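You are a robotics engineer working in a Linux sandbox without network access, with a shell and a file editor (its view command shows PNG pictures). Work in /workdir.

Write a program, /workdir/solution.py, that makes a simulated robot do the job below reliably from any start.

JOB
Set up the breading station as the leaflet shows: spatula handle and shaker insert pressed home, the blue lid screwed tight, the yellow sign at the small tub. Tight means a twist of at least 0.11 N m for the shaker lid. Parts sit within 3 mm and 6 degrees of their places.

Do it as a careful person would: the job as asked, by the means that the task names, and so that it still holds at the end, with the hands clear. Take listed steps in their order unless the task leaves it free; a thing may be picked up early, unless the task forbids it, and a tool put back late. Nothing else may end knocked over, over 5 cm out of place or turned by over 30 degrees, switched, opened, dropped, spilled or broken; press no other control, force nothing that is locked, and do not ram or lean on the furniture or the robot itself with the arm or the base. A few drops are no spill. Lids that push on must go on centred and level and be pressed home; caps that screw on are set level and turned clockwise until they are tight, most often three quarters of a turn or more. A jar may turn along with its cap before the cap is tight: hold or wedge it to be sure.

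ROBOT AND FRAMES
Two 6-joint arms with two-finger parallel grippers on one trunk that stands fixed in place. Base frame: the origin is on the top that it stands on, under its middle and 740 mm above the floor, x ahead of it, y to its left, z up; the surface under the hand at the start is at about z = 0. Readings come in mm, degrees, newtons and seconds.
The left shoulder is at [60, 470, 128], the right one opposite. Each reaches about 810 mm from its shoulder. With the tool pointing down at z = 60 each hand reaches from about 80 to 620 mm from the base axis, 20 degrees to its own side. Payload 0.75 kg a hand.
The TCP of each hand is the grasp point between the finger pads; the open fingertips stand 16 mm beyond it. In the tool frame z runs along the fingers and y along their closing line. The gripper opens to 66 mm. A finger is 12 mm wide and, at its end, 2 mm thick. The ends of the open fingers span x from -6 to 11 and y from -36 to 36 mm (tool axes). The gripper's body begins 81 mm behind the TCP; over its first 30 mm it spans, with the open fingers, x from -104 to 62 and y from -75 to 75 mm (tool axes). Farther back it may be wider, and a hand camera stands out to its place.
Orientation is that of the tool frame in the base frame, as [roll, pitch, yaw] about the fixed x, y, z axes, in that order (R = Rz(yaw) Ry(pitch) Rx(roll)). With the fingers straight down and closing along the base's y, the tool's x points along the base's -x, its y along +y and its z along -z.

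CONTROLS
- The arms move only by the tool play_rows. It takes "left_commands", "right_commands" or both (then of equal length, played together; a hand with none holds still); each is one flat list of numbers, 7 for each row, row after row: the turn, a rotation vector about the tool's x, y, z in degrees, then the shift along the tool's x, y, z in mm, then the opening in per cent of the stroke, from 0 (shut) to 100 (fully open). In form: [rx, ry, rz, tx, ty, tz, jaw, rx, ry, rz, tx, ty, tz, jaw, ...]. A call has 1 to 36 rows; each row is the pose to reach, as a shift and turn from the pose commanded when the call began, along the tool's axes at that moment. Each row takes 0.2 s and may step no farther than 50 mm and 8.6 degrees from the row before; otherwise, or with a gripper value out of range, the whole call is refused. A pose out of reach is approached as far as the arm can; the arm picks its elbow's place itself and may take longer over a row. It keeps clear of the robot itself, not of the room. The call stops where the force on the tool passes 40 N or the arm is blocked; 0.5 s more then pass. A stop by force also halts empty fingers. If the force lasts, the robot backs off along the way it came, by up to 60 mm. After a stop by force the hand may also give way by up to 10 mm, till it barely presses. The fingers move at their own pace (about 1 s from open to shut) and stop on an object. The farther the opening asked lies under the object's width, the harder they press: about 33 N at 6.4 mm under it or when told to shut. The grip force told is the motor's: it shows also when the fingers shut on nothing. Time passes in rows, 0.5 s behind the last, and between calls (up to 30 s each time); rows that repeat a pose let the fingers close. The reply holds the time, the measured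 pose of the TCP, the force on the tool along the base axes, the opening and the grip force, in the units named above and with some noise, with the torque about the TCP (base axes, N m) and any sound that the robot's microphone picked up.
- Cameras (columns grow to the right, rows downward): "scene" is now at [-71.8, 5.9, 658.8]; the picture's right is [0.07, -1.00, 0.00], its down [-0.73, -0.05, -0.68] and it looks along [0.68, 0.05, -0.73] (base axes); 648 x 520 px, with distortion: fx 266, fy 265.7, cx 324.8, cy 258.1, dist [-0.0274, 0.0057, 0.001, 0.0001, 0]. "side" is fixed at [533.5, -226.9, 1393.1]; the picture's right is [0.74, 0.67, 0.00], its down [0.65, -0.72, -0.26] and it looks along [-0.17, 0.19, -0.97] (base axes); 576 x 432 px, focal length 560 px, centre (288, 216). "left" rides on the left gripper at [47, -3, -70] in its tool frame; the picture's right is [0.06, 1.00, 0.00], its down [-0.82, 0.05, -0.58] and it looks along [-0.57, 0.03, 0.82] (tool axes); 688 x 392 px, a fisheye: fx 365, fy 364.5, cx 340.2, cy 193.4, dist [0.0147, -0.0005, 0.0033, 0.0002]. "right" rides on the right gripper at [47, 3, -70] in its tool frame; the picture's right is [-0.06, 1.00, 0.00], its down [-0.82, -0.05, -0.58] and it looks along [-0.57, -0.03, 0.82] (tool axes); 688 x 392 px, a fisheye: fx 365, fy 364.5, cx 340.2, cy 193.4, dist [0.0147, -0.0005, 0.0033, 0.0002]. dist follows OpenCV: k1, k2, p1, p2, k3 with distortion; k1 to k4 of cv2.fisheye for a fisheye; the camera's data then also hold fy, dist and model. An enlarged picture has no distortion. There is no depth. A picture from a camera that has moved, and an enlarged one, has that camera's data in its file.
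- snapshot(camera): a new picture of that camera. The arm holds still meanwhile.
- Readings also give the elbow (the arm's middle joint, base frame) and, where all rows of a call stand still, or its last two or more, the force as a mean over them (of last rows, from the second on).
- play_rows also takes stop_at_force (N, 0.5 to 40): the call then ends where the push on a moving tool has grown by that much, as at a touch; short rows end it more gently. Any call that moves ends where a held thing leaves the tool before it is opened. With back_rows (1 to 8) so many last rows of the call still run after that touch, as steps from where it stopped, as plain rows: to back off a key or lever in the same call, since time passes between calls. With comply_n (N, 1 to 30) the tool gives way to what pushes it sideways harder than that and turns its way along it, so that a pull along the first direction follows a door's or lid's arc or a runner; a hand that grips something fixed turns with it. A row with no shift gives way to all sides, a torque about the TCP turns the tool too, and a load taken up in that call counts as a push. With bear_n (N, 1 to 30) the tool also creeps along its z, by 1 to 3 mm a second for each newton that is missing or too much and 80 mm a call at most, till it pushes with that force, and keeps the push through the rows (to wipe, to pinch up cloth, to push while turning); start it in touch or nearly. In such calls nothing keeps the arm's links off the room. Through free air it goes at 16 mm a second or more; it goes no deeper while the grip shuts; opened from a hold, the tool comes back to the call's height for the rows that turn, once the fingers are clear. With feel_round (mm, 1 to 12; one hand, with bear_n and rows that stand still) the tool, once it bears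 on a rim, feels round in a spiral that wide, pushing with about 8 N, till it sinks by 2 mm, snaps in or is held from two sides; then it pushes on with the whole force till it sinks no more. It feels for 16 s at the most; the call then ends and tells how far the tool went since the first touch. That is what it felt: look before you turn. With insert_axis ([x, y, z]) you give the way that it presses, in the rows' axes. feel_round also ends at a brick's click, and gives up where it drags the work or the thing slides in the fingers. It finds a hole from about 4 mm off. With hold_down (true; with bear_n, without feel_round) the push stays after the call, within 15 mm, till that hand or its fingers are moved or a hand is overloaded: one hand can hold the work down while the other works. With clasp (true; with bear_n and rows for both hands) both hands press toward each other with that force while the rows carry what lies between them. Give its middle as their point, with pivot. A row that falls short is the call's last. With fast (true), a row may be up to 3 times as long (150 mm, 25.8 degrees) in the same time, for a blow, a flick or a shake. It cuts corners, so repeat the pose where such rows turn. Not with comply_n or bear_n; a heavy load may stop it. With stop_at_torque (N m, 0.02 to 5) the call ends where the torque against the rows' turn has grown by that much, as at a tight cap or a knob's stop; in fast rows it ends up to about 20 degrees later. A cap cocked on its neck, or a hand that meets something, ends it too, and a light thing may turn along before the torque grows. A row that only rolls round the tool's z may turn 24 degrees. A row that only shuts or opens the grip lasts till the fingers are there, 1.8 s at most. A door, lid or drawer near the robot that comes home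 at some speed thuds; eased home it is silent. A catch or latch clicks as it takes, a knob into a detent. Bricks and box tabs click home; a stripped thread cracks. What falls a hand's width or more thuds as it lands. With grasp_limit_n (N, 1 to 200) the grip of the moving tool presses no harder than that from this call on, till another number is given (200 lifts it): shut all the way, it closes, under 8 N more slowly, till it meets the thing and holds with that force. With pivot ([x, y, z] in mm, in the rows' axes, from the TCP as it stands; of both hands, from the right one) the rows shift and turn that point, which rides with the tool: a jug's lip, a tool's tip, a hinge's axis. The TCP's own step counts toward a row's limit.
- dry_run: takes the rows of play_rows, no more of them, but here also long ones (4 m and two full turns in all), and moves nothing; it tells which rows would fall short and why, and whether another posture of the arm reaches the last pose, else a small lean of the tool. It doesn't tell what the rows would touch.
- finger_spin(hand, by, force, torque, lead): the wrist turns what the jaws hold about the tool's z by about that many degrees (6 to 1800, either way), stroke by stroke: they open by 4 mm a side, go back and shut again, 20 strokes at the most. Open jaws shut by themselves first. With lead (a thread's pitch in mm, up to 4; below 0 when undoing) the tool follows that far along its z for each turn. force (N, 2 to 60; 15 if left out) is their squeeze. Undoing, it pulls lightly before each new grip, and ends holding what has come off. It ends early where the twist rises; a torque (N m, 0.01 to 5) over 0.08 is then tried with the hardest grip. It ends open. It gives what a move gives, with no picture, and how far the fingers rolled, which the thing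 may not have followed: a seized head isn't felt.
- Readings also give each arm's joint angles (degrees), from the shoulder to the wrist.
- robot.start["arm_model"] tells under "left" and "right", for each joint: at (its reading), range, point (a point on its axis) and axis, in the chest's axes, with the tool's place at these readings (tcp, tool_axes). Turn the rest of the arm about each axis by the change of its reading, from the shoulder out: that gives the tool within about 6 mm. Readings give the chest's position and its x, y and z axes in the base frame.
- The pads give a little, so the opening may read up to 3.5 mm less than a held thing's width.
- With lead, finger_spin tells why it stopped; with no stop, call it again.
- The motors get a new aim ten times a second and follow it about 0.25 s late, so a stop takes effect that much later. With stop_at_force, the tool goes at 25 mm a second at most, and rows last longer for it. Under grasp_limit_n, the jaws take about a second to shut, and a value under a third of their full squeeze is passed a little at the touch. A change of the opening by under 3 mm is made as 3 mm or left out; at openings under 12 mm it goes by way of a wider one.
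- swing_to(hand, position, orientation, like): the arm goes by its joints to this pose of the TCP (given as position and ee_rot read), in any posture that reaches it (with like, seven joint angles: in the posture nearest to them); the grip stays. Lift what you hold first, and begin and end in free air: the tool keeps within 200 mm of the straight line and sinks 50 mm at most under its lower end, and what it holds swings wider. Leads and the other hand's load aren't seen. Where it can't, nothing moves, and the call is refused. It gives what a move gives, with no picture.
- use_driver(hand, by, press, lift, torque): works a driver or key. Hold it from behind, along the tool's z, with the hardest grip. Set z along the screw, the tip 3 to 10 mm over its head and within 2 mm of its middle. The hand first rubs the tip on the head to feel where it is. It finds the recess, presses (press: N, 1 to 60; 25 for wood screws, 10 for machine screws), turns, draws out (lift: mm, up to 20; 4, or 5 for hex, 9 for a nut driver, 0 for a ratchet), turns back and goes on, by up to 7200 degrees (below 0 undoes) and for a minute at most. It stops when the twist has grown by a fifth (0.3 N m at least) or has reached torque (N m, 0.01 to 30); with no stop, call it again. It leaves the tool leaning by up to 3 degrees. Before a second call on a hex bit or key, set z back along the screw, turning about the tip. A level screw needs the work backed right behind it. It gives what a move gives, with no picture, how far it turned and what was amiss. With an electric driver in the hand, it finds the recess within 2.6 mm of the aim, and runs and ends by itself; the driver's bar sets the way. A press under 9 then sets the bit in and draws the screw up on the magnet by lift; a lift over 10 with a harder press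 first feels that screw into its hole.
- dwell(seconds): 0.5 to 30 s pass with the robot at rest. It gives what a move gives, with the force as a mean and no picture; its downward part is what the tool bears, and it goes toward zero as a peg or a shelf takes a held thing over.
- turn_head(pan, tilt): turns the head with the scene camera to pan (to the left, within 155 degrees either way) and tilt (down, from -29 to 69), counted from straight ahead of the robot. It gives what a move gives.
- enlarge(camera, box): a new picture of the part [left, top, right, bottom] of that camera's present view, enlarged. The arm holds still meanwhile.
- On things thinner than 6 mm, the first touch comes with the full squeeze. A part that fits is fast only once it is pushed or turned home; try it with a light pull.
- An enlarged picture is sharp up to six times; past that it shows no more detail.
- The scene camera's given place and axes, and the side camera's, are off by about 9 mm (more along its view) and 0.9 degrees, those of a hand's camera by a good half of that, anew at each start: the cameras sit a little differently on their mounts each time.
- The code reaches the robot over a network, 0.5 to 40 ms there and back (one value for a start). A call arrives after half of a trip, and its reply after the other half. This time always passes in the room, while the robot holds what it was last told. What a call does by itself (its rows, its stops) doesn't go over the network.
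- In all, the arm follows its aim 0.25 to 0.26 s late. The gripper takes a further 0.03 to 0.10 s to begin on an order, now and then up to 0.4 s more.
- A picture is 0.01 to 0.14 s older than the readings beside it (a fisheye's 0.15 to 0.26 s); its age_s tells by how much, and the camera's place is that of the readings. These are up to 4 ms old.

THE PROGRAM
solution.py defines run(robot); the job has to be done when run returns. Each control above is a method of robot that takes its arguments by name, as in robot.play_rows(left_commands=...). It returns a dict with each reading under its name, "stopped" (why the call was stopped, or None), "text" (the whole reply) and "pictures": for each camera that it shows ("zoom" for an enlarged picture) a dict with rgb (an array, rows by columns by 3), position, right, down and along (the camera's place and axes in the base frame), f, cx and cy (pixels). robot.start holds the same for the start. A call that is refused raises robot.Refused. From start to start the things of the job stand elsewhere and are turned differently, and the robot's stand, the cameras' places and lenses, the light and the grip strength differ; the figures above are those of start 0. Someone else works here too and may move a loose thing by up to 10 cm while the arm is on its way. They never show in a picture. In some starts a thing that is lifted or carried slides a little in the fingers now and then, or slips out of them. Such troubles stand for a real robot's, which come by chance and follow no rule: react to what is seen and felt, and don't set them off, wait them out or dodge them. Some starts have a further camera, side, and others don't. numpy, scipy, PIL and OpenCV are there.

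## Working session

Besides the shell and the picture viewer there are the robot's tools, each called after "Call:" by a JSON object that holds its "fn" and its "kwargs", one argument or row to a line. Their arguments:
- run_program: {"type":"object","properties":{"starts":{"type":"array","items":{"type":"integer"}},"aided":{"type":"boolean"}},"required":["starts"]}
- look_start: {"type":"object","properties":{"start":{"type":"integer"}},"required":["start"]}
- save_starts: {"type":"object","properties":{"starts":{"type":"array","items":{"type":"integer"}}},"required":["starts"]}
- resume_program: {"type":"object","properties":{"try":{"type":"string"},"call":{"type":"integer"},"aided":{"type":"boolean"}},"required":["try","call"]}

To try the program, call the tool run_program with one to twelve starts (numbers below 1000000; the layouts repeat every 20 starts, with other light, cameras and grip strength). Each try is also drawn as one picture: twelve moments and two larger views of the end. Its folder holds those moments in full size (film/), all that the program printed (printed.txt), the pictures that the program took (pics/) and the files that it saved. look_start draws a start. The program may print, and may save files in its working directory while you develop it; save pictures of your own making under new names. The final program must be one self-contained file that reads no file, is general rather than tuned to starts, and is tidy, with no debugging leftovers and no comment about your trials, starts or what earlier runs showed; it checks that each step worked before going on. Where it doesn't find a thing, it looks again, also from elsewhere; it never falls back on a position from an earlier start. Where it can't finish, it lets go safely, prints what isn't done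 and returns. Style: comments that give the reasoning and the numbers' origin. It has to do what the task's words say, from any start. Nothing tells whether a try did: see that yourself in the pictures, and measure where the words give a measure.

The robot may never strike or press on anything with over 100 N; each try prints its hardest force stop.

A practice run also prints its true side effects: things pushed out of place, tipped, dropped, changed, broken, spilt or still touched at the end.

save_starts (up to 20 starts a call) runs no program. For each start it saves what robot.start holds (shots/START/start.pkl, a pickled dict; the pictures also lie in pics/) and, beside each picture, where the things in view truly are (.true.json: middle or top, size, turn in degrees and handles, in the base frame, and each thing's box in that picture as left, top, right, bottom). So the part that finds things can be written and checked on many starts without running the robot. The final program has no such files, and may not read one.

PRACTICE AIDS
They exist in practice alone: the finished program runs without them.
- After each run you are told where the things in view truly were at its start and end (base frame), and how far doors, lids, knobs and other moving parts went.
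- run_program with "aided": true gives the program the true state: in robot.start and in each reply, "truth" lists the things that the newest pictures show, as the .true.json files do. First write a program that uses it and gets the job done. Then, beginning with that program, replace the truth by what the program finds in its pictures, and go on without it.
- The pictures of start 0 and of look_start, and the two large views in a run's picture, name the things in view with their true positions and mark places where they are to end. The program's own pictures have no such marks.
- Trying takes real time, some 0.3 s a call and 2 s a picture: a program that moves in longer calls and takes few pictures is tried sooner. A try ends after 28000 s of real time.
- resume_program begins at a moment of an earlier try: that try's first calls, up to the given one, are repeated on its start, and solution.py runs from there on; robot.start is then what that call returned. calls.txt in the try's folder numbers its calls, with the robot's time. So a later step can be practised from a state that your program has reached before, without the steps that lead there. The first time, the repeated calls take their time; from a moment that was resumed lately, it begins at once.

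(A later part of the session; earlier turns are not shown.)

```bash
cd /workdir && cat src/f_arm.py dev/hooks.py; cat dev/build.sh exp/e6.py
```

```text
# ---------------------------------------------------------------------------------------------
# The arms. "Joints" are always the true angles; the readings lack the zeros that the belief finds.
# ---------------------------------------------------------------------------------------------

class Trouble(Exception):
    """A step did not go as planned."""


class Arm:
    def __init__(self, cell, name):
        self.cell, self.name, self.camera = cell, name, name + " camera"
        start, belief = cell.robot.start, cell.belief
        self.model = Kinematics(start["arm_model"][name], np.array(start["chest position"]))
        self.linkage = Linkage(name + " foot", self.model)
        self.take(start)
        self.mount = inverse(self.reading) @ Lens(start["pictures"][name]).stated
        # Spreads of the errors of foot, joint zeros, link lengths and camera mount, as calibrations of both arms gave them.
        foot, axes = carried(-self.model.shoulder), in_axes(self.mount)
        belief.put(name + " foot", Frame(None, np.eye(4)), foot @ scatter_of(3, 3, 3, 0.45, 0.45, 0.45) @ foot.T)
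        belief.put(name, self.linkage, scatter_of(1.1, 1.1, 1.1, 2.4, 1.4, 2.4, 1.3, 1.3))
        belief.put(self.camera, Frame(name, self.mount), axes @ scatter_of(3, 3, 5.5, 0.36, 0.36, 0.36) @ axes.T)
        self.heading, self.jaw, self.grasp, self.held_at = np.zeros(6), self.opening, None, 0.0
        self.command = self.command_for(self.joints, self.heading)

    def take(self, reply):
        angles = Rotation.from_euler("xyz", reply[self.name + "_ee_rot"], degrees=True)
        self.reading = pose(reply[self.name + "_position"], angles.as_matrix())
        self.linkage.reading = self.model.joints(self.reading)
        self.opening = reply[self.name + "_grip_width"]

    @property
    def joints(self):
        return self.linkage.joints

    @property
    def tool(self):
        return self.cell.belief.pose(self.name)

    @property
    def load(self):
        return next((name for name in THINGS if name in self.cell.belief.frames and self.cell.belief.frames[name].parent == self.name), None)

    def tool_at(self, joints):
        return self.cell.belief.pose(self.linkage.parent) @ self.linkage.true.tool(joints)

    def joints_for(self, tool):
        return self.linkage.true.joints(inverse(self.cell.belief.pose(self.linkage.parent)) @ tool)

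    def within(self, tool, span):
        """Whether the wrist would be no farther than this from the shoulder."""
        return np.linalg.norm(tool[:3, 3] - tool[:3, 2] * self.model.hand - self.model.shoulder) < span

    def strain(self, joints):
        """0 in an easy posture, rising toward a straight or folded elbow, a straight wrist or a joint's end."""
        reading = joints - self.linkage.zeros
        spare = np.minimum(reading - self.model.limits[:, 0], self.model.limits[:, 1] - reading).min()
        shares = np.array([(70 - reading[2]) / 36, (reading[2] - 135) / 20, (40 - reading[4]) / 22, (25 - spare) / 19])
        return np.inf if shares.max() > 1 else 3 * (np.maximum(shares, 0) ** 2).sum()

    def blocks(self, joints, opening):
        """The fingers' blocks, and those of the gripper's body and the two links."""
        tool, points, axes = self.linkage.true.chain(joints)
        links = [beam(points[k], points[k + 1], axes[1], 80, 90) for k in (1, 2)]
        foot = self.cell.belief.pose(self.linkage.parent)
        return apply(foot @ tool, finger_blocks(round(opening))), apply(foot, np.r_[apply(tool, BODY), links])

    def command_for(self, joints, heading):
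        """What the motors must be told so that the joints come to rest here after moving in the given directions.
        They sag in proportion to the moment arms of upper arm, forearm and hand (in m), and friction holds them
        back by a band; both were fitted to readings of slow moves."""
        tool, points, axes = self.model.chain(joints)
        masses = np.array([points[1:3].mean(0), points[2:4].mean(0), apply(tool, [-8, 0, -110])])
        beyond = np.arange(6)[:, None] < [2, 4, 6]
        moment = (np.einsum("ijk,ik->ij", np.cross(masses - points[:, None], -Z), axes) * beyond).sum(1) / 1000
        band = np.array([0.22, 0.18 + 0.57 * abs(moment[1]), 0.5, 0.12, 0.1, 0.3])
        return joints - self.linkage.zeros - moment * [0, 1.24, 1.38, 3.2, 4.1, -4.0] + band * heading

    def play(self, commands, **options):
        start = inverse(self.model.tool(self.command))
        steps = [start @ self.model.tool(command) for command in commands]
        rows = [np.r_[turn_of(step), step[:3, 3], np.clip(100 * self.jaw / STROKE, 0, 100)] for step in steps]
        reply = self.cell.call("play_rows", **{self.name + "_commands": np.ravel(rows).tolist()}, **options)
        stopped = reply["stopped"] or next((key for key in reply if "out of reach" in key), None)
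        # After a stop the motors just hold the arm where it is.
        self.command = self.command_for(self.joints, 0.0) if stopped else commands[-1]
        self.cell.check_loads()
        return stopped

    def spaced(self, stations, step, angle=7.0):
        """Joint angles from the first station (left out) to the last, with the tool's steps within the limits."""
        out = []
        for a, b in zip(stations, stations[1:]):
            rates = np.array([self.model.jacobian(a + (b - a) * share) @ (b - a) for share in (0, 0.25, 0.5, 0.75, 1)])
            count = 1.05 * (np.linalg.norm(rates.reshape(-1, 2, 3), axis=2) / [step, angle]).max()
            out += list(np.linspace(a, b, int(count) + 2)[1:])
        return out

    def follow(self, stations, step=40.0, touching=False, **options):
        """Runs through joint stations at step mm a row. Returns why it was stopped, or None."""
        path = self.spaced([self.joints] + list(stations), step, min(7.0, step / 2))
        while path:
            # The rows of one call are all counted from its start, so an error in the command grows with the way.
            before, start, commands = self.joints, self.tool, [self.command]
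            at = before
            while path and len(commands) < 25 and np.linalg.norm(difference(start, self.tool_at(at))[3:]) < 125:
                self.heading = np.where(np.abs(path[0] - at) > 0.01, np.sign(path[0] - at), self.heading)
                at = path.pop(0)
                commands += self.spaced([commands[-1], self.command_for(at, self.heading)], 49.0, 8.3)
            stopped = self.play(commands[1:], **options)
            note(f"         lag {difference(self.tool_at(at), self.tool).round(1)}")  #DBG
            if stopped:
                return stopped
            if not touching:
                # In free air the tool ends within 8 mm of its aim 99 times in 100.
                if np.linalg.norm(difference(self.tool_at(at), self.tool)[:3]) > 10:
                    self.ease()
                    return "it lags"
                self.resync(np.abs(self.joints - before) > 0.15)
        return None

    def resync(self, sliding=True):
        """A joint that has just slid lies at the edge of its band, and any other within it; that tells the command."""
        ahead, behind = self.command_for(self.joints, 1.5), self.command_for(self.joints, -1.5)
        self.command = np.where(sliding, self.command_for(self.joints, self.heading), np.clip(self.command, behind, ahead))

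    def line(self, goal, start=None):
        """Joint stations along a straight way of the tool."""
        start = self.tool if start is None else start
        count = int(np.linalg.norm(goal[:3, 3] - start[:3, 3]) / 25) + 1
        return [self.joints_for(between(start, goal, (k + 1) / count)) for k in range(count)]

    def nudge(self, shift, point):
        """A fine shift, in free air, of a point that rides with the tool. The wrist's joints stick and slip by half a
        degree, so only the three big joints move."""
        rates = carried(point - self.tool[:3, 3]) @ self.linkage.true.jacobian(self.joints)
        before, change = self.joints, np.r_[np.linalg.solve(rates[:3, :3], shift), 0, 0, 0]
        moving = np.abs(change) > 0.04
        # A joint that turns back overshoots if it is given its whole band at once.
        heading = np.sign(change) * np.where(np.sign(change) == self.heading, 1.0, 0.75)
        goal = np.where(moving, self.command_for(before + change, heading), self.command)
        if self.play(self.spaced([self.command, goal], 5.0) + [goal]):
            raise Trouble(f"the {self.name} hand met something")
        went = (self.joints - before) * np.sign(change)
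        note(f"         nudge {change[:3].round(2)} went {went[:3].round(2)} rev {(moving & (np.sign(change) != self.heading))[:3].astype(int)}")  #DBG
        sliding = moving & (went > 0.07)
        self.heading = np.where(sliding, np.sign(change), self.heading)
        self.resync(sliding)

    def settle_at(self, goal, tolerance, point):
        """Brings a point (tool axes) to where it lies with the tool at goal, within a tolerance across and one in height."""
        for _ in range(6):
            at = apply(self.tool, point)
            miss = apply(goal, point) - at
            note(f"      settle {self.name} {miss.round(1)} turn {difference(self.tool, goal)[3:].round(1)}")  #DBG
            if np.linalg.norm(miss / np.repeat(tolerance, (2, 1))) < 1:
                break
            self.nudge(0.85 * miss, at)

    def downward(self):
        """Straight down as the rows must give it: in the axes of the commanded tool, which lacks the joints' zeros."""
        down = np.r_[-self.cell.belief.pose(self.linkage.parent)[2, :3], 0, 0, 0]
        rates = self.model.jacobian(self.joints - self.linkage.zeros) @ np.linalg.solve(self.linkage.true.jacobian(self.joints), down)
        return (unit(rates[:3]) @ self.model.tool(self.command)[:3, :3]).tolist()

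    def bear(self, force, rows=5, **options):
        """Presses straight down with a force; the push stays till it is eased."""
        return self.play([self.command] * rows, bear_n=force, insert_axis=self.downward(), **options)

    def ease(self):
        """Takes all push off the tool, which would else spring on by up to 25 mm when the fingers open.
        The robot does that itself at a stop, so the hand creeps down to the lightest touch."""
        down = np.linalg.solve(self.linkage.true.jacobian(self.joints), np.r_[-Z, 0, 0, 0])
        before = self.joints
        if not self.play([self.command + down * way for way in np.arange(1, 9) * 0.8], stop_at_force=0.5):
            self.heading = np.sign(down)
            self.resync((self.joints - before) * self.heading > 0.15)

    def grip(self, opening, **options):
        self.jaw = opening
        self.play([self.command] * 2, **options)


# ---- development hooks (not in the final program)
import os as _os, time as _time, pickle as _pickle
class Dev:
    log = None; t0 = _time.process_time(); pending = None; count = 0; truth = {}; now = 0.0; save = True; keep = []
def note(text):
    if Dev.log is None: Dev.log = open('log.txt', 'w', buffering=1)
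    Dev.log.write(f"{Dev.now:6.1f} {_time.process_time() - Dev.t0:5.1f} {text}\n")
def flush_picture():
    if Dev.pending is not None and Dev.save:
        name, im = Dev.pending
        _os.makedirs('over', exist_ok=True); cv2.imwrite(f'over/{name}.jpg', im[..., ::-1], [cv2.IMWRITE_JPEG_QUALITY, 88])
    Dev.pending = None
def note_picture(cell, camera, picture):
    flush_picture(); Dev.count += 1
    if Dev.save: _os.makedirs('raw', exist_ok=True); cv2.imwrite(f'raw/{Dev.count:03d}_{camera}.jpg', picture.rgb[..., ::-1], [cv2.IMWRITE_JPEG_QUALITY, 96])
    Dev.pending = (f"{Dev.count:03d}_{camera}", np.ascontiguousarray(cv2.LUT(picture.rgb, (255 * (np.arange(256) / 255.) ** 0.7).astype(np.uint8))))
    note(f"   picture {Dev.count} {camera} f {picture.focal[0]:.0f}")
def note_match(cell, picture, name, found, place):
    if found is None or not found.count: note(f"      {name}: not in view"); return
    w = cell.belief.pose('view')[:3, :3]
    note(f"      {name}: q {found.quality:.2f} n {found.count} sur {found.surprise:.0f} step {(w @ found.step[:3]).round(1)} {(w @ found.step[3:]).round(1)}")
    px = found.outline.lay(moved(place, found.step))[0]
    for p, o, wt in zip(px, found.offsets, found.weight):
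        colour = ((0, 255, 0) if abs(o) < 1 and wt > 0 else (255, 0, 255)) if found.quality >= GOOD_MATCH else (255, 0, 0)
        cv2.circle(Dev.pending[1], tuple(np.rint(p * 4).astype(int)), 3, colour, -1, cv2.LINE_AA, 2)
TRUE={'breading board':'board','small breading tub':'small tub','mayo sign':'yellow sign','large breading tub':'large tub','crumbs sign':'orange sign','crumb sifter':'sifter','spatula head':'spatula head','herb shaker':'shaker','spatula handle':'spatula handle','shaker insert':'insert','shaker lid':'lid','utensil tray':'utensil tray','tub tray':'tub tray','breading station leaflet':'leaflet'}
class Logged:
    def __init__(s, robot):
        s.r = robot; s.start = robot.start; s.Refused = robot.Refused; s.calls = 0; s.file = open('calls.pkl', 'wb'); s.keep('start', {}, robot.start)
    def keep(s, name, k, r):
        Dev.now = r.get('time', Dev.now)
        for t in r.get('truth', []): Dev.truth[TRUE.get(t['name'])] = dict(t, when=Dev.now)
        _pickle.dump((name, k, {**r, 'pictures': {c: {a: b for a, b in d.items() if a != 'rgb'} for c, d in r.get('pictures', {}).items()}}), s.file); s.file.flush()
    def __getattr__(s, name):
        f = getattr(s.r, name)
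        def g(**k):
            s.calls += 1
            r = f(**k); s.keep(name, k, r)
            if name not in ('snapshot', 'enlarge', 'dwell'):
                h = k.get('hand') or ('left' if 'left_commands' in k else 'right')
                usual = ('left_', 'right_', 'chest', 'head pan', 'time', 'truth')
                extra = [l for l in r['text'].split('\n') if l and not l.startswith(usual) and 'joints allow' not in l]
                note(f"         #{s.calls} {name} {h[0]} {len(k.get(h + '_commands', [])) // 7} { {a: (np.round(b, 2).tolist()) for a, b in k.items() if 'commands' not in a and a != 'hand'} or ''} F{r[h + '_force']} T{r[h + '_wrist_torque']} w{r[h + '_grip_width']} {r['stopped'] or ''} {' | '.join(extra)[:400]}")
            return r
        return g
def note_state(job, name=None, arm=None):
    b = job.belief; o = []
    for a in job.arms.values():
        if arm in (None, a): o.append(f"{a.name} sd {np.sqrt(np.diag(b.scatter(a.name, 'board'))).round(1)} zeros {a.linkage.zeros.round(1)}")
    if name:
        base = SEATS[name].base if arm is None or arm.load == name or b.frames[name].parent == SEATS[name].base else arm.name
        o = [f"{name} vs {base} sd {np.sqrt(np.diag(b.scatter(name, base))).round(2)}"]
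        if arm is not None and arm.load == name: o.append(f"slid {difference(inverse(arm.grasp.pose) , b.frames[name].local).round(1)}")
        t, tb = Dev.truth.get(name), Dev.truth.get('board')
        if t and tb:
            B = flat_pose(*tb['centre'][:2], 0, tb['yaw']) @ inverse(b.pose('board')); P = B @ b.pose(name)
            o.append(f"truth-est {(np.array(t['centre']) - apply(P, THINGS[name].middle)).round(1)} yaw {wrap(t['yaw'] - yaw_of(P), THINGS[name].period or 1e-3):.0f} tilt {t['tilt']}/{tilt_of(P):.0f} age {Dev.now - t['when']:.0f}")
    note('      STATE ' + '; '.join(o))
def _plain(x):
    return {k: v for k, v in vars(x).items() if isinstance(v, (np.ndarray, float, int, str, list, tuple, bool, type(None), np.floating, set)) or k == 'seated'}
def checkpoint(job, label, **extra):
    b = job.belief
    state = dict(frames={n: (f.parent, f.local) for n, f in b.frames.items() if isinstance(f, Frame)}, slots=b.slots, cov=b.covariance, extra=extra, count=Dev.count, truth=Dev.truth,
                 lenses={n: vars(l) for n, l in job.cell.lenses.items()}, job=_plain(job), doubtful=job.cell.doubtful,
                 arms={n: (_plain(a), _plain(a.linkage), _plain(a.linkage.true), _plain(a.model), _plain(a.grasp) if getattr(a, 'grasp', None) else None) for n, a in job.arms.items()})
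    calls = job.cell.robot.calls
    _pickle.dump(state, open(f"cp_{label.replace(' ', '_')}.pkl", 'wb'))
    note(f"=== CHECKPOINT {label} call {calls}")
def restore(robot, path):
    state = _pickle.load(open(path, 'rb'))
    first = _pickle.load(open('/workdir/shots/0/start.pkl', 'rb'))
    now = robot.start; robot.start = first; job = Job(robot); robot.start = now; b = job.belief
    b.slots, b.covariance = state['slots'], state['cov']
    for n, (p, l) in state['frames'].items(): b.frames[n] = Frame(p, l)
    for n, v in state['lenses'].items(): vars(job.cell.lenses[n]).update(v)
    vars(job).update(state['job']); job.cell.doubtful = state['doubtful']
    for n, (a, l, t, m, g) in state['arms'].items():
        arm = job.arms[n]; vars(arm).update(a); vars(arm.linkage).update(l); vars(arm.linkage.true).update(t); vars(arm.model).update(m)
        if g: arm.grasp = copy.copy(GRASPS['lid'][0]); vars(arm.grasp).update(g)
    Dev.count, Dev.truth = state['count'], state['truth']
    return job, state['extra']
_run = run
def run(robot):
    import traceback
    try:
        experiment(Logged(robot))
    except Exception:
        note(traceback.format_exc()); print(traceback.format_exc()[-600:])
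    flush_picture(); print('cpu', round(_time.process_time() - Dev.t0), 'pictures', Dev.count)
def experiment(robot):
    _run(robot)
    if 'truth' in robot.start: robot.snapshot(camera='scene')
Dev.drops = {}
_follow = Arm.follow
def _dropping(self, stations, step=40.0, touching=False, **o):
    "practice only: lets the load go at a share of its way"
    if step == 30.0 and Dev.drops.get(self.load):
        name = self.load; f = Dev.drops[name].pop(0)
        if f is None: return _follow(self, stations, step, touching, **o)
        path = self.spaced([self.joints] + list(stations), step, 7.0); k = max(1, int(round(f * len(path))))
        if k > 3: _follow(self, path[:k - 3], 33.0)
        self.jaw = self.held_at + 6
        note(f"NOTE drop {name} {f:.2f} at {(self.tool_at(path[max(k - 2, 0)]) @ self.cell.belief.frames[name].local)[:3, 3].round().astype(int)}")
        self.play(self.spaced([self.command] + [self.command_for(p, self.heading) for p in path[max(k - 3, 0):k]], 45.0, 8.3))
        self.jaw = 0; self.play([self.command] * 2)
        return "dropped"
    return _follow(self, stations, step, touching, **o)
Arm.follow = _dropping
#!/bin/bash
# build.sh [experiment.py] -> development solution.py ; build.sh final -> clean one
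cd /workdir
if [ "$1" = final ]; then cat src/*.py | grep -v '#DBG$' > solution.py
else (echo 'import os as _o; _o.environ["OMP_NUM_THREADS"]=_o.environ["OPENBLAS_NUM_THREADS"]="1"'; cat src/*.py dev/hooks.py $1; echo 'cv2.setNumThreads(1)') > solution.py; fi
python3 -c "import ast;ast.parse(open('solution.py').read())" && wc -l solution.py
def experiment(robot):
    global FIXED
    job = Job(robot); b, cell, pl = job.belief, job.cell, job.planner
    rng = np.random.default_rng(int(abs(robot.start['left_position'][0] * 10 + robot.start['right_force'][0] * 1000 + robot.start['pictures']['scene']['f'] * 100)))
    job.clear_view(); job.find_furniture()
    for arm in job.arms.values(): job.calibrate(arm); job.rest(arm)
    def rest():
        for arm in job.arms.values(): job.rest(arm)
    def wide():
        cell.picture('scene')
        for y in (250, -250): cell.picture('scene', np.array([380, y, 0]) + block(500, 480, 0, 20))
    def seat(name):
        return b.pose('board') if name == 'board' else seat(SEATS[name].base) @ SEATS[name].local
    names = list(SEATS); rng.shuffle(names)
    out = []
    rest(); wide()
    for name in names:
        try:
            before = Dev.count - 2
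            if cell.observe(cell.picture('scene', cell.corners(name, 40)), name) is not True: continue
            rise = job.rise_for(name)
            (arm, grasp), second, spin = pl.transfer(name, seat(name), (rise, SEATS[name].depth + 22), None)
            job.pick(arm, name, grasp, rise)
            Dev.drops[name] = [rng.uniform(0.08, 1.0)]
            goal = second[2] if second else shifted(seat(name) @ pose(rotation=Z * spin), Z * (SEATS[name].depth + 22))
            try: job.travel(arm, arm.joints_for(goal @ inverse(b.frames[name].local)))
            except Trouble as t: note(f'TROUBLE {t}')
            if arm.load:
                arm.grip(STROKE); b.hang(name, None); cell.doubtful.add(name)
            arm.grip(STROKE)
            last = b.pose(name); b.frames[name].local[2, 3] -= 500
            arm.follow(arm.line(shifted(arm.tool, Z * 30)), 15.0)
            robot.snapshot(camera='scene'); Dev.count += 1; cv2.imwrite(f'raw/{Dev.count:03d}_skip.jpg', np.zeros((8, 8, 3), np.uint8))
            t = Dev.truth[name]; c = np.array(t['centre']); r = max(t['size']) * 0.6
            FIXED = np.r_[FIXED, [block(2 * r, 2 * r, 0, t['foot_top_z'][1], *c[:2])]]
            rest(); wide(); after = Dev.count - 2
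            t = Dev.truth[name]; c = np.array(t['centre']); note(f"@ {name} {t}")
            checkpoint(job, f'dropped {name}', name=name, last=last, before=before, after=after, t=t)
            cell.picture('scene', c + block(2 * r + 80, 2 * r + 80, -20, 30))
            views = []
            for arm in job.arms.values():
                ob = pl.obstacles(); options = []
                for yaw, dip in itertools.product(range(0, 360, 20), (35, 50, 65)):
                    j = arm.joints_for(pl.aimed(arm, c, yaw, dip, 220 + r))
                    options.append((arm.strain(j) + abs(50 - dip) / 20 + np.abs(j - arm.joints).max() / 100, j))
                option = cheapest(options, lambda o: 0.0 if pl.room(arm, o[1], STROKE, ob) > 35 else np.inf)[1]
                if option:
                    job.travel(arm, option[1]); cell.picture(arm.name); views.append(Dev.count)
                    cell.picture(arm.name, c + block(2 * r + 20, 2 * r + 20, -10, 10)); job.rest(arm)
            out.append(dict(name=name, views=views, after=after)); _pickle.dump(out, open('drops.pkl', 'wb'))
        except Trouble as t:
            note(f'TROUBLE {t}')
            for arm in job.arms.values():
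                if arm.load: n = arm.load; arm.grip(STROKE); b.hang(n, None); cell.doubtful.add(n); b.frames[n].local[2, 3] -= 500
            try: rest()
            except Trouble: return
            wide()
```

```bash
cd /workdir && cat src/a_geom.py; sed -n 1,111p src/b_shapes.py; cat dev/sim.py dev/replay.py dev/drops.py dev/hunt_test.py /tmp/ht.sh; cat exp/e4.py
```

```text
import copy
import functools
import itertools

import cv2
import numpy as np
from scipy.spatial.transform import Rotation

X, Y, Z = np.eye(3)


# ---------------------------------------------------------------------------------------------
# Poses are 4 x 4 matrices in mm; angles are in degrees.
# ---------------------------------------------------------------------------------------------

def unit(v):
    v = np.asarray(v, float)
    return v / np.maximum(np.linalg.norm(v, axis=-1, keepdims=True), 1e-12)


def turn(vector):
    """Rotation matrix of a rotation vector in degrees."""
    return cv2.Rodrigues(np.radians(np.asarray(vector, float)))[0]


def turn_of(matrix):
    return Rotation.from_matrix(matrix[:3, :3]).as_rotvec(degrees=True)


def pose(position=(0, 0, 0), rotation=(0, 0, 0)):
    out = np.eye(4)
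    rotation = np.asarray(rotation, float)
    out[:3, :3] = rotation if rotation.ndim == 2 else turn(rotation)
    out[:3, 3] = position
    return out


def flat_pose(x, y, z, yaw):
    return pose((x, y, z), Z * yaw)


def inverse(frame):
    return pose(-frame[:3, :3].T @ frame[:3, 3], frame[:3, :3].T)


def apply(frame, points):
    return np.asarray(points, float) @ frame[:3, :3].T + frame[:3, 3]


def shifted(frame, shift):
    return pose(frame[:3, 3] + shift, frame[:3, :3])


def yaw_of(frame):
    return np.degrees(np.arctan2(frame[1, 0], frame[0, 0]))


def tilt_of(frame):
    return np.degrees(np.arccos(np.clip(frame[2, 2], -1, 1)))


def wrap(angle, period=360.0):
    return (np.asarray(angle) + period / 2) % period - period / 2


def difference(a, b):
    """Shift and turn (base axes) that take pose a to pose b."""
    return np.r_[b[:3, 3] - a[:3, 3], turn_of(b[:3, :3] @ a[:3, :3].T)]


def moved(frame, step):
    """The pose shifted by step[:3] and turned about its own origin by step[3:] (base axes)."""
    return pose(frame[:3, 3] + step[:3], turn(step[3:]) @ frame[:3, :3])


def between(a, b, share):
    return moved(a, difference(a, b) * share)


def carried(arm):
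    """How a small shift and turn of a frame shows at a point that lies arm away from its origin."""
    out = np.eye(6)
    out[:3, 3:] = -np.radians(np.cross(np.eye(3), arm))
    return out


def in_axes(frame):
    """Takes a shift and turn from a frame's own axes to those that the frame is given in."""
    return np.kron(np.eye(2), frame[:3, :3])


def tool_down(position, yaw=0.0, lean=0.0):
    """Fingers down, the camera side facing away from the heading yaw; lean tips the fingers toward it."""
    return pose(position, turn(Z * yaw) @ turn(Y * (180.0 - lean)))


class Kinematics:
    """One arm as six joints: heading, shoulder, elbow, forearm roll, wrist pitch, wrist roll."""

    def __init__(self, model, chest):
        real = [0, 1, 3, 4, 5, 6]  # the third entry of the readings is a placeholder
        points = np.array(model["point"], float)
        self.sign = np.where([1, 0, 0, 1, 0, 1], np.sign(model["axis"][0][2]), 1.0)
        self.limits = np.sort(np.array(model["range"], float)[real] * self.sign[:, None], axis=1)
        self.shoulder = points[1] + chest
        upper = points[3] - points[1]
        self.upper = np.linalg.norm(upper)
        self.crook = np.degrees(np.arccos(upper[2] / self.upper))
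        heading = turn(Z * model["at"][0] * self.sign[0]) @ X
        self.crook = np.copysign(self.crook, upper @ heading) - model["at"][1]
        self.fore = np.linalg.norm(points[5] - points[3])
        self.hand = np.linalg.norm(np.array(model["tcp"]) - points[5])

    def chain(self, q):
        """Tool pose, and a point on each joint's axis with that axis."""
        heading = turn(Z * q[0])
        elbow = self.shoulder + heading @ turn(Y * (q[1] + self.crook)) @ Z * self.upper
        fore = heading @ turn(Y * (q[1] + q[2] - 90))
        wrist = elbow + fore[:, 0] * self.fore
        rolled = fore @ turn(X * q[3])
        hand = rolled @ turn(Y * q[4]) @ turn(X * q[5])
        tool = pose(wrist + hand[:, 0] * self.hand, np.c_[-hand[:, 2], hand[:, 1], hand[:, 0]])
        points = np.array([self.shoulder, self.shoulder, elbow, wrist, wrist, wrist])
        axes = np.array([Z, heading[:, 1], heading[:, 1], fore[:, 0], rolled[:, 1], hand[:, 0]])
        return tool, points, axes

    def tool(self, q):
        return self.chain(q)[0]

    def jacobian(self, q):
        """Tool shift (mm) and turn (degrees) for one degree of each joint."""
        tool, points, axes = self.chain(q)
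        return np.r_[np.radians(np.cross(axes, tool[:3, 3] - points)).T, axes.T]

    def joints(self, tool):
        """Joint angles with the elbow up and the wrist bent forward; beyond its length the arm is straight."""
        wrist = tool[:3, 3] - tool[:3, 2] * self.hand - self.shoulder
        span = np.clip(np.linalg.norm(wrist), 50, self.upper + self.fore - 0.01)
        at_shoulder = np.arccos((self.upper ** 2 + span ** 2 - self.fore ** 2) / (2 * self.upper * span))
        at_elbow = np.arccos((self.upper ** 2 + self.fore ** 2 - span ** 2) / (2 * self.upper * self.fore))
        q0 = np.degrees(np.arctan2(wrist[1], wrist[0]))
        q1 = np.degrees(np.arccos(unit(wrist)[2]) - at_shoulder) - self.crook
        q2 = 180 - np.degrees(at_elbow) + self.crook
        m = (turn(Z * q0) @ turn(Y * (q1 + q2 - 90))).T @ np.c_[tool[:3, 2], tool[:3, 1], -tool[:3, 0]]
        wrist_angles = [np.arctan2(m[1, 0], -m[2, 0]), np.arccos(np.clip(m[0, 0], -1, 1)),
                        np.arctan2(m[0, 1], m[0, 2])]
        return np.r_[q0, q1, q2, np.degrees(wrist_angles)]


# ---------------------------------------------------------------------------------------------
# Shapes: faces (to tell what hides what) and edges (to lay over the pictures).
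# ---------------------------------------------------------------------------------------------

def rect(width, depth, z, x=0.0, y=0.0, corner=0.0):
    """A level rectangle's outline, counter-clockwise; corner rounds it."""
    signs = np.array([[1, 1], [-1, 1], [-1, -1], [1, -1]])
    arcs = np.radians(np.arange(4)[:, None] * 90 + (np.linspace(0, 90, 5) if corner else np.zeros(1)))
    flat = signs[:, None] * [width / 2 - corner, depth / 2 - corner] + corner * np.stack([np.cos(arcs), np.sin(arcs)], -1)
    flat = flat.reshape(-1, 2) + [x, y]
    return np.c_[flat, np.full(len(flat), z)]


def circle(radius, z, x=0.0, y=0.0, sides=40):
    angle = np.arange(sides) * 2 * np.pi / sides
    return np.c_[x + radius * np.cos(angle), y + radius * np.sin(angle), np.full(sides, z)]


class Shape:
    """Skins stretched over outlines. Each edge knows its two faces' normals and two weights: how far
    to trust it as an outline against what lies behind, and as a crease between two faces in view."""

    def __init__(self, milky=False):
        self.milky = milky  # its own far edges show through it, but those of other things do not
        self.faces = np.zeros((0, 4, 3))
        self.edges = np.zeros((0, 2, 3))
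        self.normals = np.zeros((0, 2, 3))
        self.trust = np.zeros((0, 2))

    def skin(self, rings, trust=None, sides=None, solid=True):
        """rings run up the outside, over the top and down the inside; trust has a pair for each ring,
        sides one for each band between two rings."""
        rings = np.array(rings, float)
        count = rings.shape[1]
        trust = [(0, 0)] * len(rings) if trust is None else trust
        sides = [(0, 0)] * (len(rings) - 1) if sides is None else sides
        ahead = np.roll(rings, -1, axis=1)
        quads = np.stack([rings[:-1], ahead[:-1], ahead[1:], rings[1:]], axis=2)
        normal = unit(np.cross(quads[:, :, 2] - quads[:, :, 0], quads[:, :, 3] - quads[:, :, 1]))
        capped = np.concatenate([np.tile(-Z, (1, count, 1)), normal, np.tile(Z, (1, count, 1))])
        for k, pair in enumerate(trust):
            self.lines(rings[k], ahead[k], capped[k], capped[k + 1], pair)
        for k, pair in enumerate(sides):
            self.lines(rings[k], rings[k + 1], np.roll(normal[k], 1, axis=0), normal[k], pair)
        if solid:
            caps = [np.stack([np.tile(r.mean(0), (count // 2, 1)), r[::2], r[1::2], np.roll(r, -2, axis=0)[::2]], 1)
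                    for r in (rings[0][::-1], rings[-1])]
            self.faces = np.concatenate([self.faces, quads.reshape(-1, 4, 3)] + caps)
        return self

    def lines(self, starts, ends, first, second, pair):
        if max(pair) > 0:
            self.edges = np.concatenate([self.edges, np.stack([starts, ends], 1)])
            both = np.stack([np.broadcast_to(n, np.shape(starts)) for n in (first, second)], 1)
            self.normals = np.concatenate([self.normals, both])
            self.trust = np.concatenate([self.trust, np.tile(pair, (len(starts), 1))])
        return self

    def mark(self, ring, pair):
        """An outline that is seen on a level face."""
        return self.lines(ring, np.roll(ring, -1, axis=0), Z, Z, pair)


SHARP, FAINT, OUTLINE, UNSEEN = (1.0, 1.0), (1.0, 0.4), (1.0, 0.0), (0.0, 0.0)


# Blocks stand for things and arms where only their bulk matters: eight corners, two outlines of four.

SIDES = np.array([[0, 3, 2, 1], [4, 5, 6, 7], [0, 1, 5, 4], [1, 2, 6, 5], [2, 3, 7, 6], [3, 0, 4, 7]])


def block(width, depth, bottom, top, x=0.0, y=0.0):
    return np.r_[rect(width, depth, bottom, x, y), rect(width, depth, top, x, y)]


def beam(start, end, side, width, height):
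    along = unit(end - start)
    frame = pose(start, np.c_[side, np.cross(along, side), along])
    return apply(frame, block(width, height, 0, np.linalg.norm(end - start)))


def walls(lower, upper, thickness):
    """Four blocks along the sides of a box that is open at the top."""
    out = []
    for k in range(4):
        ends = [k, (k + 1) % 4]
        inward = thickness * np.cross(Z, unit(lower[ends[1]] - lower[k]))
        out.append(np.concatenate([np.r_[ring[ends], ring[ends[::-1]] + inward] for ring in (lower, upper)]))
    return out


def faces_of(blocks):
    return np.asarray(blocks)[:, SIDES].reshape(-1, 4, 3)


def least_gap(first, second, enough=40.0):
    """The least distance between two sets of blocks, by separating axes; below 0 they overlap."""
    apart = np.maximum(first.min(1)[:, None] - second.max(1), second.min(1) - first.max(1)[:, None]).max(2)
    near = np.nonzero(apart < enough)
    if not len(near[0]):
        return enough
    pairs = np.stack([first[near[0]], second[near[1]]])
    faces = pairs[:, :, SIDES]
    normals = np.cross(faces[..., 2, :] - faces[..., 0, :], faces[..., 3, :] - faces[..., 1, :])
    edges = pairs[:, :, [1, 3, 4]] - pairs[:, :, :1]
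    crossed = np.cross(edges[0][:, :, None], edges[1][:, None]).reshape(-1, 9, 3) + 1e-9
    spans = unit(np.concatenate([normals[0], normals[1], crossed], axis=1)) @ pairs.transpose(0, 1, 3, 2)
    low, high = spans.min(3), spans.max(3)
    return min(enough, np.maximum(np.maximum(low[0] - high[1], low[1] - high[0]).max(1), apart[near]).min())
# kinematic dry run of the job over layouts: no vision, no physics
exec(open('/workdir/dev/lib.py').read()); exec(open('/workdir/dev/hooks.py').read()); os.makedirs('/tmp/w',exist_ok=True); os.chdir('/tmp/w')
class Fake:
    def __init__(s,st): s.start=st; s.calls=0
ROWS=[0]; WORST=[]
def follow(self, stations, step=40.0, touching=False, **o):
    ROWS[0]+=len(self.spaced([self.joints]+list(stations),step,min(7.0,step/2)))+3
    bad=[j for j in stations if self.strain(j)==np.inf]
    if bad: WORST.append(f'strain {self.name} {bad[0].round()}')
    self.linkage.reading=stations[-1]-self.linkage.zeros; self.opening=self.jaw if self.jaw or not self.load else self.opening
Arm.follow=follow; Arm.settle_at=lambda *a,**k:None; Arm.ease=lambda s:None
def bear(s,*a,**k): s.cell.sounds='snap'
Arm.bear=bear
def grip(s,o,**k): s.jaw=s.opening=o
Arm.grip=grip
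def close_on(s,arm,name,grasp,goal): arm.jaw=0; arm.opening=grasp.width-1
Job.screw=lambda s:s.fast.add("lid")
Job.close_on=close_on
Cell.look=lambda s,c,names,around=None:{n:True for n in names}
Scout.track=lambda s,n:True; Scout.survey=lambda s:None; Cell.call=lambda *a,**k:{}
def checkpoint(*a,**k): pass
def note_state(*a,**k): pass
LOG=[]
def note(t): LOG.append(t)
def show(arm,g,T):
    t=T@g.pose; return f"{arm.name[0]} w{g.width:.0f} z{apply(g.pose,g.pad)[2]:.0f} L{np.degrees(np.arccos(-t[2,2])):.0f}"
def setup(s,seed=0):
    job=Job(Fake(pickle.load(open(f'/workdir/shots/{s%20}/start.pkl','rb')))); b=job.belief
    tr=truth_of(s); tr.setdefault('leaflet',flat_pose(623,-33,0,-90))
    rnd=np.random.default_rng(s+100*seed)
    for n,T in tr.items(): b.put(n,Frame(None,T),np.eye(6)*.01)
    for t,ns in CARGO.items():
        for n in ns: b.hang(n,t)
    for a in job.arms.values(): a.linkage.zeros=rnd.normal(size=6)*[1,1,1,2.3,1.2,2.3]
    b.assume=lambda *a:None
    job.clear_view(); return job
if __name__=='__main__':
  for s in [int(a) for a in sys.argv[1:]]:
    job=setup(s); ROWS[0]=0; t=time.process_time(); LOG.clear(); WORST.clear(); out=[]
    for a in job.arms.values():
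        try: job.calibrate(a); job.rest(a)
        except Trouble as e: out.append(f'CAL {e}')
    for n in SEATS:
        k=len(LOG)
        try: job.do(n)
        except Trouble as e:
            out.append(f'[{n}: {e}]')
            if job.holder(n): job.belief.put(n,Frame(SEATS[n].base,SEATS[n].local),np.eye(6)); job.seated[n]=0
        pl=[l for l in LOG[k:] if 'plan' in l]
        if pl: out.append(n[-6:]+' '+'/'.join(l.split()[-1] if 'direct' in l else l.split()[-3] for l in pl)+'!'*sum('margin 8' in l for l in LOG[k:]))
    print(s,f'{time.process_time()-t:.0f}s rows {ROWS[0]}',' '.join(out),WORST[:3],flush=True)
# replays the pictures of a run offline: R=Run(name); job=R.job(); R.goto(job,k) makes picture k the next one
exec(open('/workdir/dev/lib.py').read()); exec(open('/workdir/dev/hooks.py').read()); os.makedirs('/tmp/w',exist_ok=True); os.chdir('/tmp/w')
LOG=[]; VERBOSE=[False]
def note(t):
    LOG.append(t)
    if VERBOSE[0]: print(t)
def checkpoint(*a,**k): pass
class Run:
    Refused=Exception
    def __init__(s,name):
        s.dir='/workdir/runs/'+name; s.log=calls(s.dir+'/calls.pkl'); s.pics=[]; last=s.log[0][2]; s.calls=0
        s.start=dict(s.log[0][2]); s.start['pictures']={c:dict(d,rgb=np.zeros((520,648,3) if c=='scene' else (392,688,3),np.uint8)) for c,d in s.start['pictures'].items()}
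        files=sorted(glob.glob(s.dir+'/raw/*.jpg')); truth={}
        for i,(n,k,r) in enumerate(s.log[1:]):
            for t in r.get('truth',[]): truth={**truth,TRUE.get(t['name']):t}
            if n in('snapshot','enlarge'):
                if len(s.pics)<len(files): s.pics.append((k['camera'],list(r['pictures'].values())[0],last,files[len(s.pics)],truth,i+1))
            else: last=r
        s.first=int(files[0].split('/')[-1][:3]); s.next=0
    def data(s,k):
        cam,d,last,f,truth,_=s.pics[k]; return dict(d,rgb=np.ascontiguousarray(cv2.imread(f)[...,::-1]))
    def snapshot(s,camera,box=None):
        assert s.pics[s.next][0]==camera,(s.next,camera,s.pics[s.next][0])
        d=s.data(s.next); Dev.truth=s.pics[s.next][4]; s.next+=1; return {'pictures':{camera:d,'zoom':d}}
    enlarge=snapshot
    def dwell(s,**k): return s.pics[min(s.next,len(s.pics)-1)][2]
    turn_head=dwell
    def job(s,cp=None):
        if cp: job=restore(s,f'{s.dir}/cp_{cp}.pkl')[0]; s.next=Dev.count-s.first+1
        else: job=Job(s); s.next=0
        return job
    def view(s,job,number):
        "picture by its logged number, with the arms as they were"
        s.next=number-s.first; cam,d=s.pics[s.next][:2]; job.cell.at_rest=False
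        old=job.cell.box; job.cell.box=lambda *a:[0]*4
        job.cell.check_loads=lambda:None
        p=job.cell.picture(cam,None if d.get('model') else [0]); job.cell.box=old; return p
def follow(self,*a,**k): self.cell.at_rest=False
Arm.follow=follow; Mover.travel=lambda s,arm,j:follow(arm)
def drop_cases():
    out=[]
    for d in sorted(glob.glob('/workdir/runs/020_start*')):
        views={v['name']:v['views'] for v in pickle.load(open(d+'/drops.pkl','rb'))}
        es=sorted((pickle.load(open(f,'rb'))['extra'] for f in glob.glob(d+'/cp_dropped*')),key=lambda e:e['after'])
        full=[int(l.split()[3]) for l in open(d+'/log.txt') if ' picture ' in l and ' scene f ' in l and float(l.split()[-1])<400]
        for e in es:
            e['before']=max(k for k in full if k<e['after'])
            out.append(dict(e,run=d.split('/')[-1],dir=d,views=views.get(e['name'],[]),cp='dropped_'+e['name'].replace(' ','_'),id=d.split('start')[1]+' '+e['name']))
    return sorted(out,key=lambda c:c['name'])
exec(open('/workdir/dev/replay.py').read()); exec(open('/workdir/dev/drops.py').read())
Dev.save=False
runs={}
def prepare(c):
    R=runs.setdefault(c['run'],Run(c['run'])); job=R.job(c['cp']); cell=job.cell; b=job.belief; name=c['name']
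    before=R.view(job,c['before']); after=R.view(job,c['after'])
    d=np.linalg.norm(after.colour-before.colour,axis=2); changed=np.clip((d-3*np.median(d))/(3*np.median(d)),0,1)
    old=restore_old(c)
    mask=np.zeros(d.shape,np.uint8); px=after.project(apply(inverse(b.pose('view'))@old,THINGS[name].corners))
    cv2.fillConvexPoly(mask,cv2.convexHull(px.astype(np.int32)),1); mask=cv2.dilate(mask,np.ones((5,5)))
    wide=View(cell,after,name,np.where(mask,0.6,changed))
    size=np.sort(THINGS[name].high-THINGS[name].low)[1:].mean()/2.6
    heat=cv2.GaussianBlur(wide.likely*changed*np.where(mask,0.12,1),(0,0),size/3)
    eye=b.pose('view')[:3,3]
    grid=np.array(np.meshgrid(np.arange(60,700,4.),np.arange(-700,700,4.),0)).reshape(3,-1).T
    h=wide.at(heat,after.project(apply(wide.inverse,grid)))/(1+(np.linalg.norm(grid[:,:2]-c['last'][:2,3],axis=1)/250)**2)
    spot=grid[h.argmax()]
    views=[wide,View(cell,R.view(job,c['after']+3),name)]
    for k in c['views']:
        p=R.view(job,k)
        for s in SUPPORTS: 
            if least_gap(b.blocks([s]),np.array([block(1,1,0,1,*spot[:2])]),300)<120: cell.observe(p,s)
        views.append(View(cell,p,name))
    return job,views,eye,spot
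def restore_old(c):
    t=[t for t in runs[c['run']].log[0][2]['truth'] if TRUE.get(t['name'])==c['name']][0]
    return flat_pose(*t['centre'][:2],4,t['yaw'])
def offs(job,c,place):
    tb=Dev.truth['board']; B=flat_pose(*tb['centre'][:2],0,tb['yaw'])@inverse(job.belief.pose('board'))
    return apply(B@place,THINGS[c['name']].middle)-c['t']['centre']
if __name__=='__main__':
  for c in drop_cases():
    if len(sys.argv)>1 and not any(a in c['id'] for a in sys.argv[1:]): continue
    job,views,eye,spot=prepare(c); name=c['name']; t0=time.process_time()
    hunt=Hunt(name,views); gs=hunt.guesses(eye,spot,8+0.25*np.max(hunt.half)); t1=time.process_time()
    hunt.views=views[1:]
    fits=[hunt.refine(g) for g in gs]; k=int(np.argmax([f[0] for f in fits])); q,place=fits[k]
    flip=place@pose(2*THINGS[name].middle*[0,1,1],X*180); pa=(hunt.pattern(place),hunt.pattern(flip))
    if pa[1]>pa[0]: place=flip
    o=offs(job,c,place); tt=tilt_of(place); te=abs(tt-c['t']['tilt']) if 'handle' not in name else min(abs(tt-c['t']['tilt']),abs(180-tt-c['t']['tilt']))
    sc=np.array(c['t']['centre']); se=np.linalg.norm((spot+(eye-spot)*sc[2]/eye[2]-sc)[:2])
    print(f"{'OK ' if np.linalg.norm(o)<4 and te<5 else 'BAD'} {c['id']:18} v{len(views)-2} spot {se:.0f} q {q:.2f} k{k} off {o.round().astype(int)} tilt {tt:.0f}/{c['t']['tilt']}",f"pat {pa[0]:.2f} {pa[1]:.2f}" if THINGS[name].patterns else '',f"{t1-t0:.0f}+{time.process_time()-t1:.0f}s",flush=True)
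    if 'sign' in name:
        g=np.array(np.meshgrid(np.arange(-25,25,.5),0,np.arange(42,0,-.5)))[:,0].transpose(2,1,0); o=[]
        for v in views[1:]:
            side=np.sign(inverse(v.inverse@place)[1,3]); gg=g*[-side,1,1]+[0,2.5*side,0]
            im=np.ascontiguousarray(v.picture.sample(v.picture.rgb,v.picture.project(apply(v.inverse@place,gg)))); cv2.putText(im,'+-'[int(side<0)],(2,80),0,.5,(255,255,255),1); o.append(im)
        cv2.imwrite(f"/tmp/w/s_{c['id'].replace(' ','_')}.png",np.vstack(o+[o[0]*0]*(3-len(o)))[...,::-1])
    ims=[]
    for v in views[1:]:
        ol=Outline(v.picture,THINGS[name].shape,v.inverse@place,v.screens,count=120); px=ol.lay(v.inverse@place)[0] if len(ol.points) else np.zeros((1,2))
        m=v.picture.project(apply(v.inverse,sc-0)); r=max(np.max(hunt.half)*1.7*v.picture.focal[0]/np.linalg.norm(apply(v.inverse,sc)),20); k=120/r
        im=cv2.warpAffine(cv2.LUT(v.picture.rgb,(255*(np.arange(256)/255)**.7).astype(np.uint8)),np.array([[k,0,120-k*m[0]],[0,k,120-k*m[1]]]),(240,240))
        for p in (px-m)*k+120: cv2.circle(im,tuple(np.rint(p).astype(int)),1,(255,0,255),-1)
        ims.append(im)
    while len(ims)<3: ims.append(ims[0]*0)
    im=np.hstack(ims); cv2.putText(im,c['id'],(2,12),0,.45,(255,255,0),1); cv2.imwrite(f"/tmp/w/h_{c['id'].replace(' ','_')}.png",im[...,::-1])
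cd /workdir; (python3 dev/hunt_test.py insert large lid orange shaker > /tmp/h1.txt 2>&1 &) ; timeout 560 python3 dev/hunt_test.py sifter small spatula yellow > /tmp/h2.txt 2>&1; sleep 5
cat /tmp/h1.txt /tmp/h2.txt | grep -v ^OK; cat /tmp/h1.txt /tmp/h2.txt | grep ^OK | python3 -c "
import sys,re
o={}
for l in sys.stdin:
    n=re.search(r'OK +\d+ (.*?) +v\d',l).group(1); p=re.search(r'pat (\S+) (\S+)',l)
    o.setdefault(n,[]).append(re.search(r'q (\S+)',l).group(1)[1:]+(f'/{abs(float(p.group(1))-float(p.group(2))):.1f}' if p else ''))
for n in o: print(n,*o[n])"
import glob as _glob
def which(robot):
    "the checkpoint whose arm positions match this start"
    for d in sorted(_glob.glob('/workdir/runs/015_start*')):
        p = d + '/cp_seated_lid.pkl'
        if _os.path.exists(p):
            s = _pickle.load(open(p, 'rb'))
            if all(np.linalg.norm(s['arms'][h][0]['reading'][:3, 3] - robot.start[h + '_position']) < 1.5 for h in ('left', 'right')): return p
def experiment(robot):
    job, ex = restore(robot, which(robot)); b = job.belief; cell = job.cell
    last = {}
    call = cell.call
    def logged(control, **k):
        r = call(control, **k); last.update(r); return r
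    cell.call = logged
    def rep(arm, t):
        robot.snapshot(camera='scene')
        T, F = np.array(last[arm.name + '_wrist_torque']), np.array(last[arm.name + '_force'])
        lid, bd, sh = Dev.truth['lid'], Dev.truth['board'], Dev.truth['shaker']
        lag = arm.linkage.reading - arm.command
        note(f"@ {t} Tz_tool {T @ arm.reading[:3, 2]:.2f} Tz {T[2]:.2f} F {F} lag {lag.round(1)} lid {lid['centre']} {lid['yaw']} shaker {sh['yaw']} t{sh['tilt']} board {bd['centre'][:2]} {bd['yaw']} {last.get('heard', '')}")
        last.pop('heard', None)
    gs = [Grasp([0, 0, 15], Y, 49.2, 8, lean, abs(lean) / 30) for lean in leans(48, 6)]
    def place(): return pose(b.pose('lid')[:3, 3])
    arm, run = job.planner.stroke(place(), gs, ['lid', 'shaker', 'insert'])
    job.rest(cell.other(arm)); arm.jaw = STROKE
    job.travel(arm, arm.joints_for(place() @ run[0].pose @ BACK))
    job.sight(arm, 'lid')
    arm.follow([arm.joints_for(place() @ run[0].pose @ pose(Z * -s)) for s in (30, 15, 0)], 15.0)
    high = 0
    for stroke in range(7):
        arm.settle_at(place() @ run[0].pose, (1.0, 1.5), run[0].pad)
        arm.grip(0); rep(arm, f'gripped {arm.opening}')
        for k in range(2, len(run), 2):
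            stopped = arm.follow([arm.joints_for(shifted(place(), -Z) @ g.pose) for g in run[k - 1:k + 1]], 8.0, touching=True, stop_at_torque=0.25)
            rep(arm, f'turn {k * 10} {stopped}')
            high += Dev.truth['lid']['centre'][2] < 98.5 and abs(Dev.truth['lid']['yaw'] - last.get('yaw', 1e3)) < 6
            last['yaw'] = Dev.truth['lid']['yaw']
            if high >= 2: break
        arm.grip(STROKE); arm.resync(False); rep(arm, 'open')
        job.track('board'); b.loosen('lid', scatter_of(0.5, 0.5, 1.5, 0, 0, 0)); job.sight(arm, 'lid'); note(f"@ height {job.height('lid'):.1f}")
        if high >= 2: break
        arm.follow([arm.joints_for(place() @ g.pose) for g in run[::-1]], 14.0)
    job.let_go(arm, STROKE)
```

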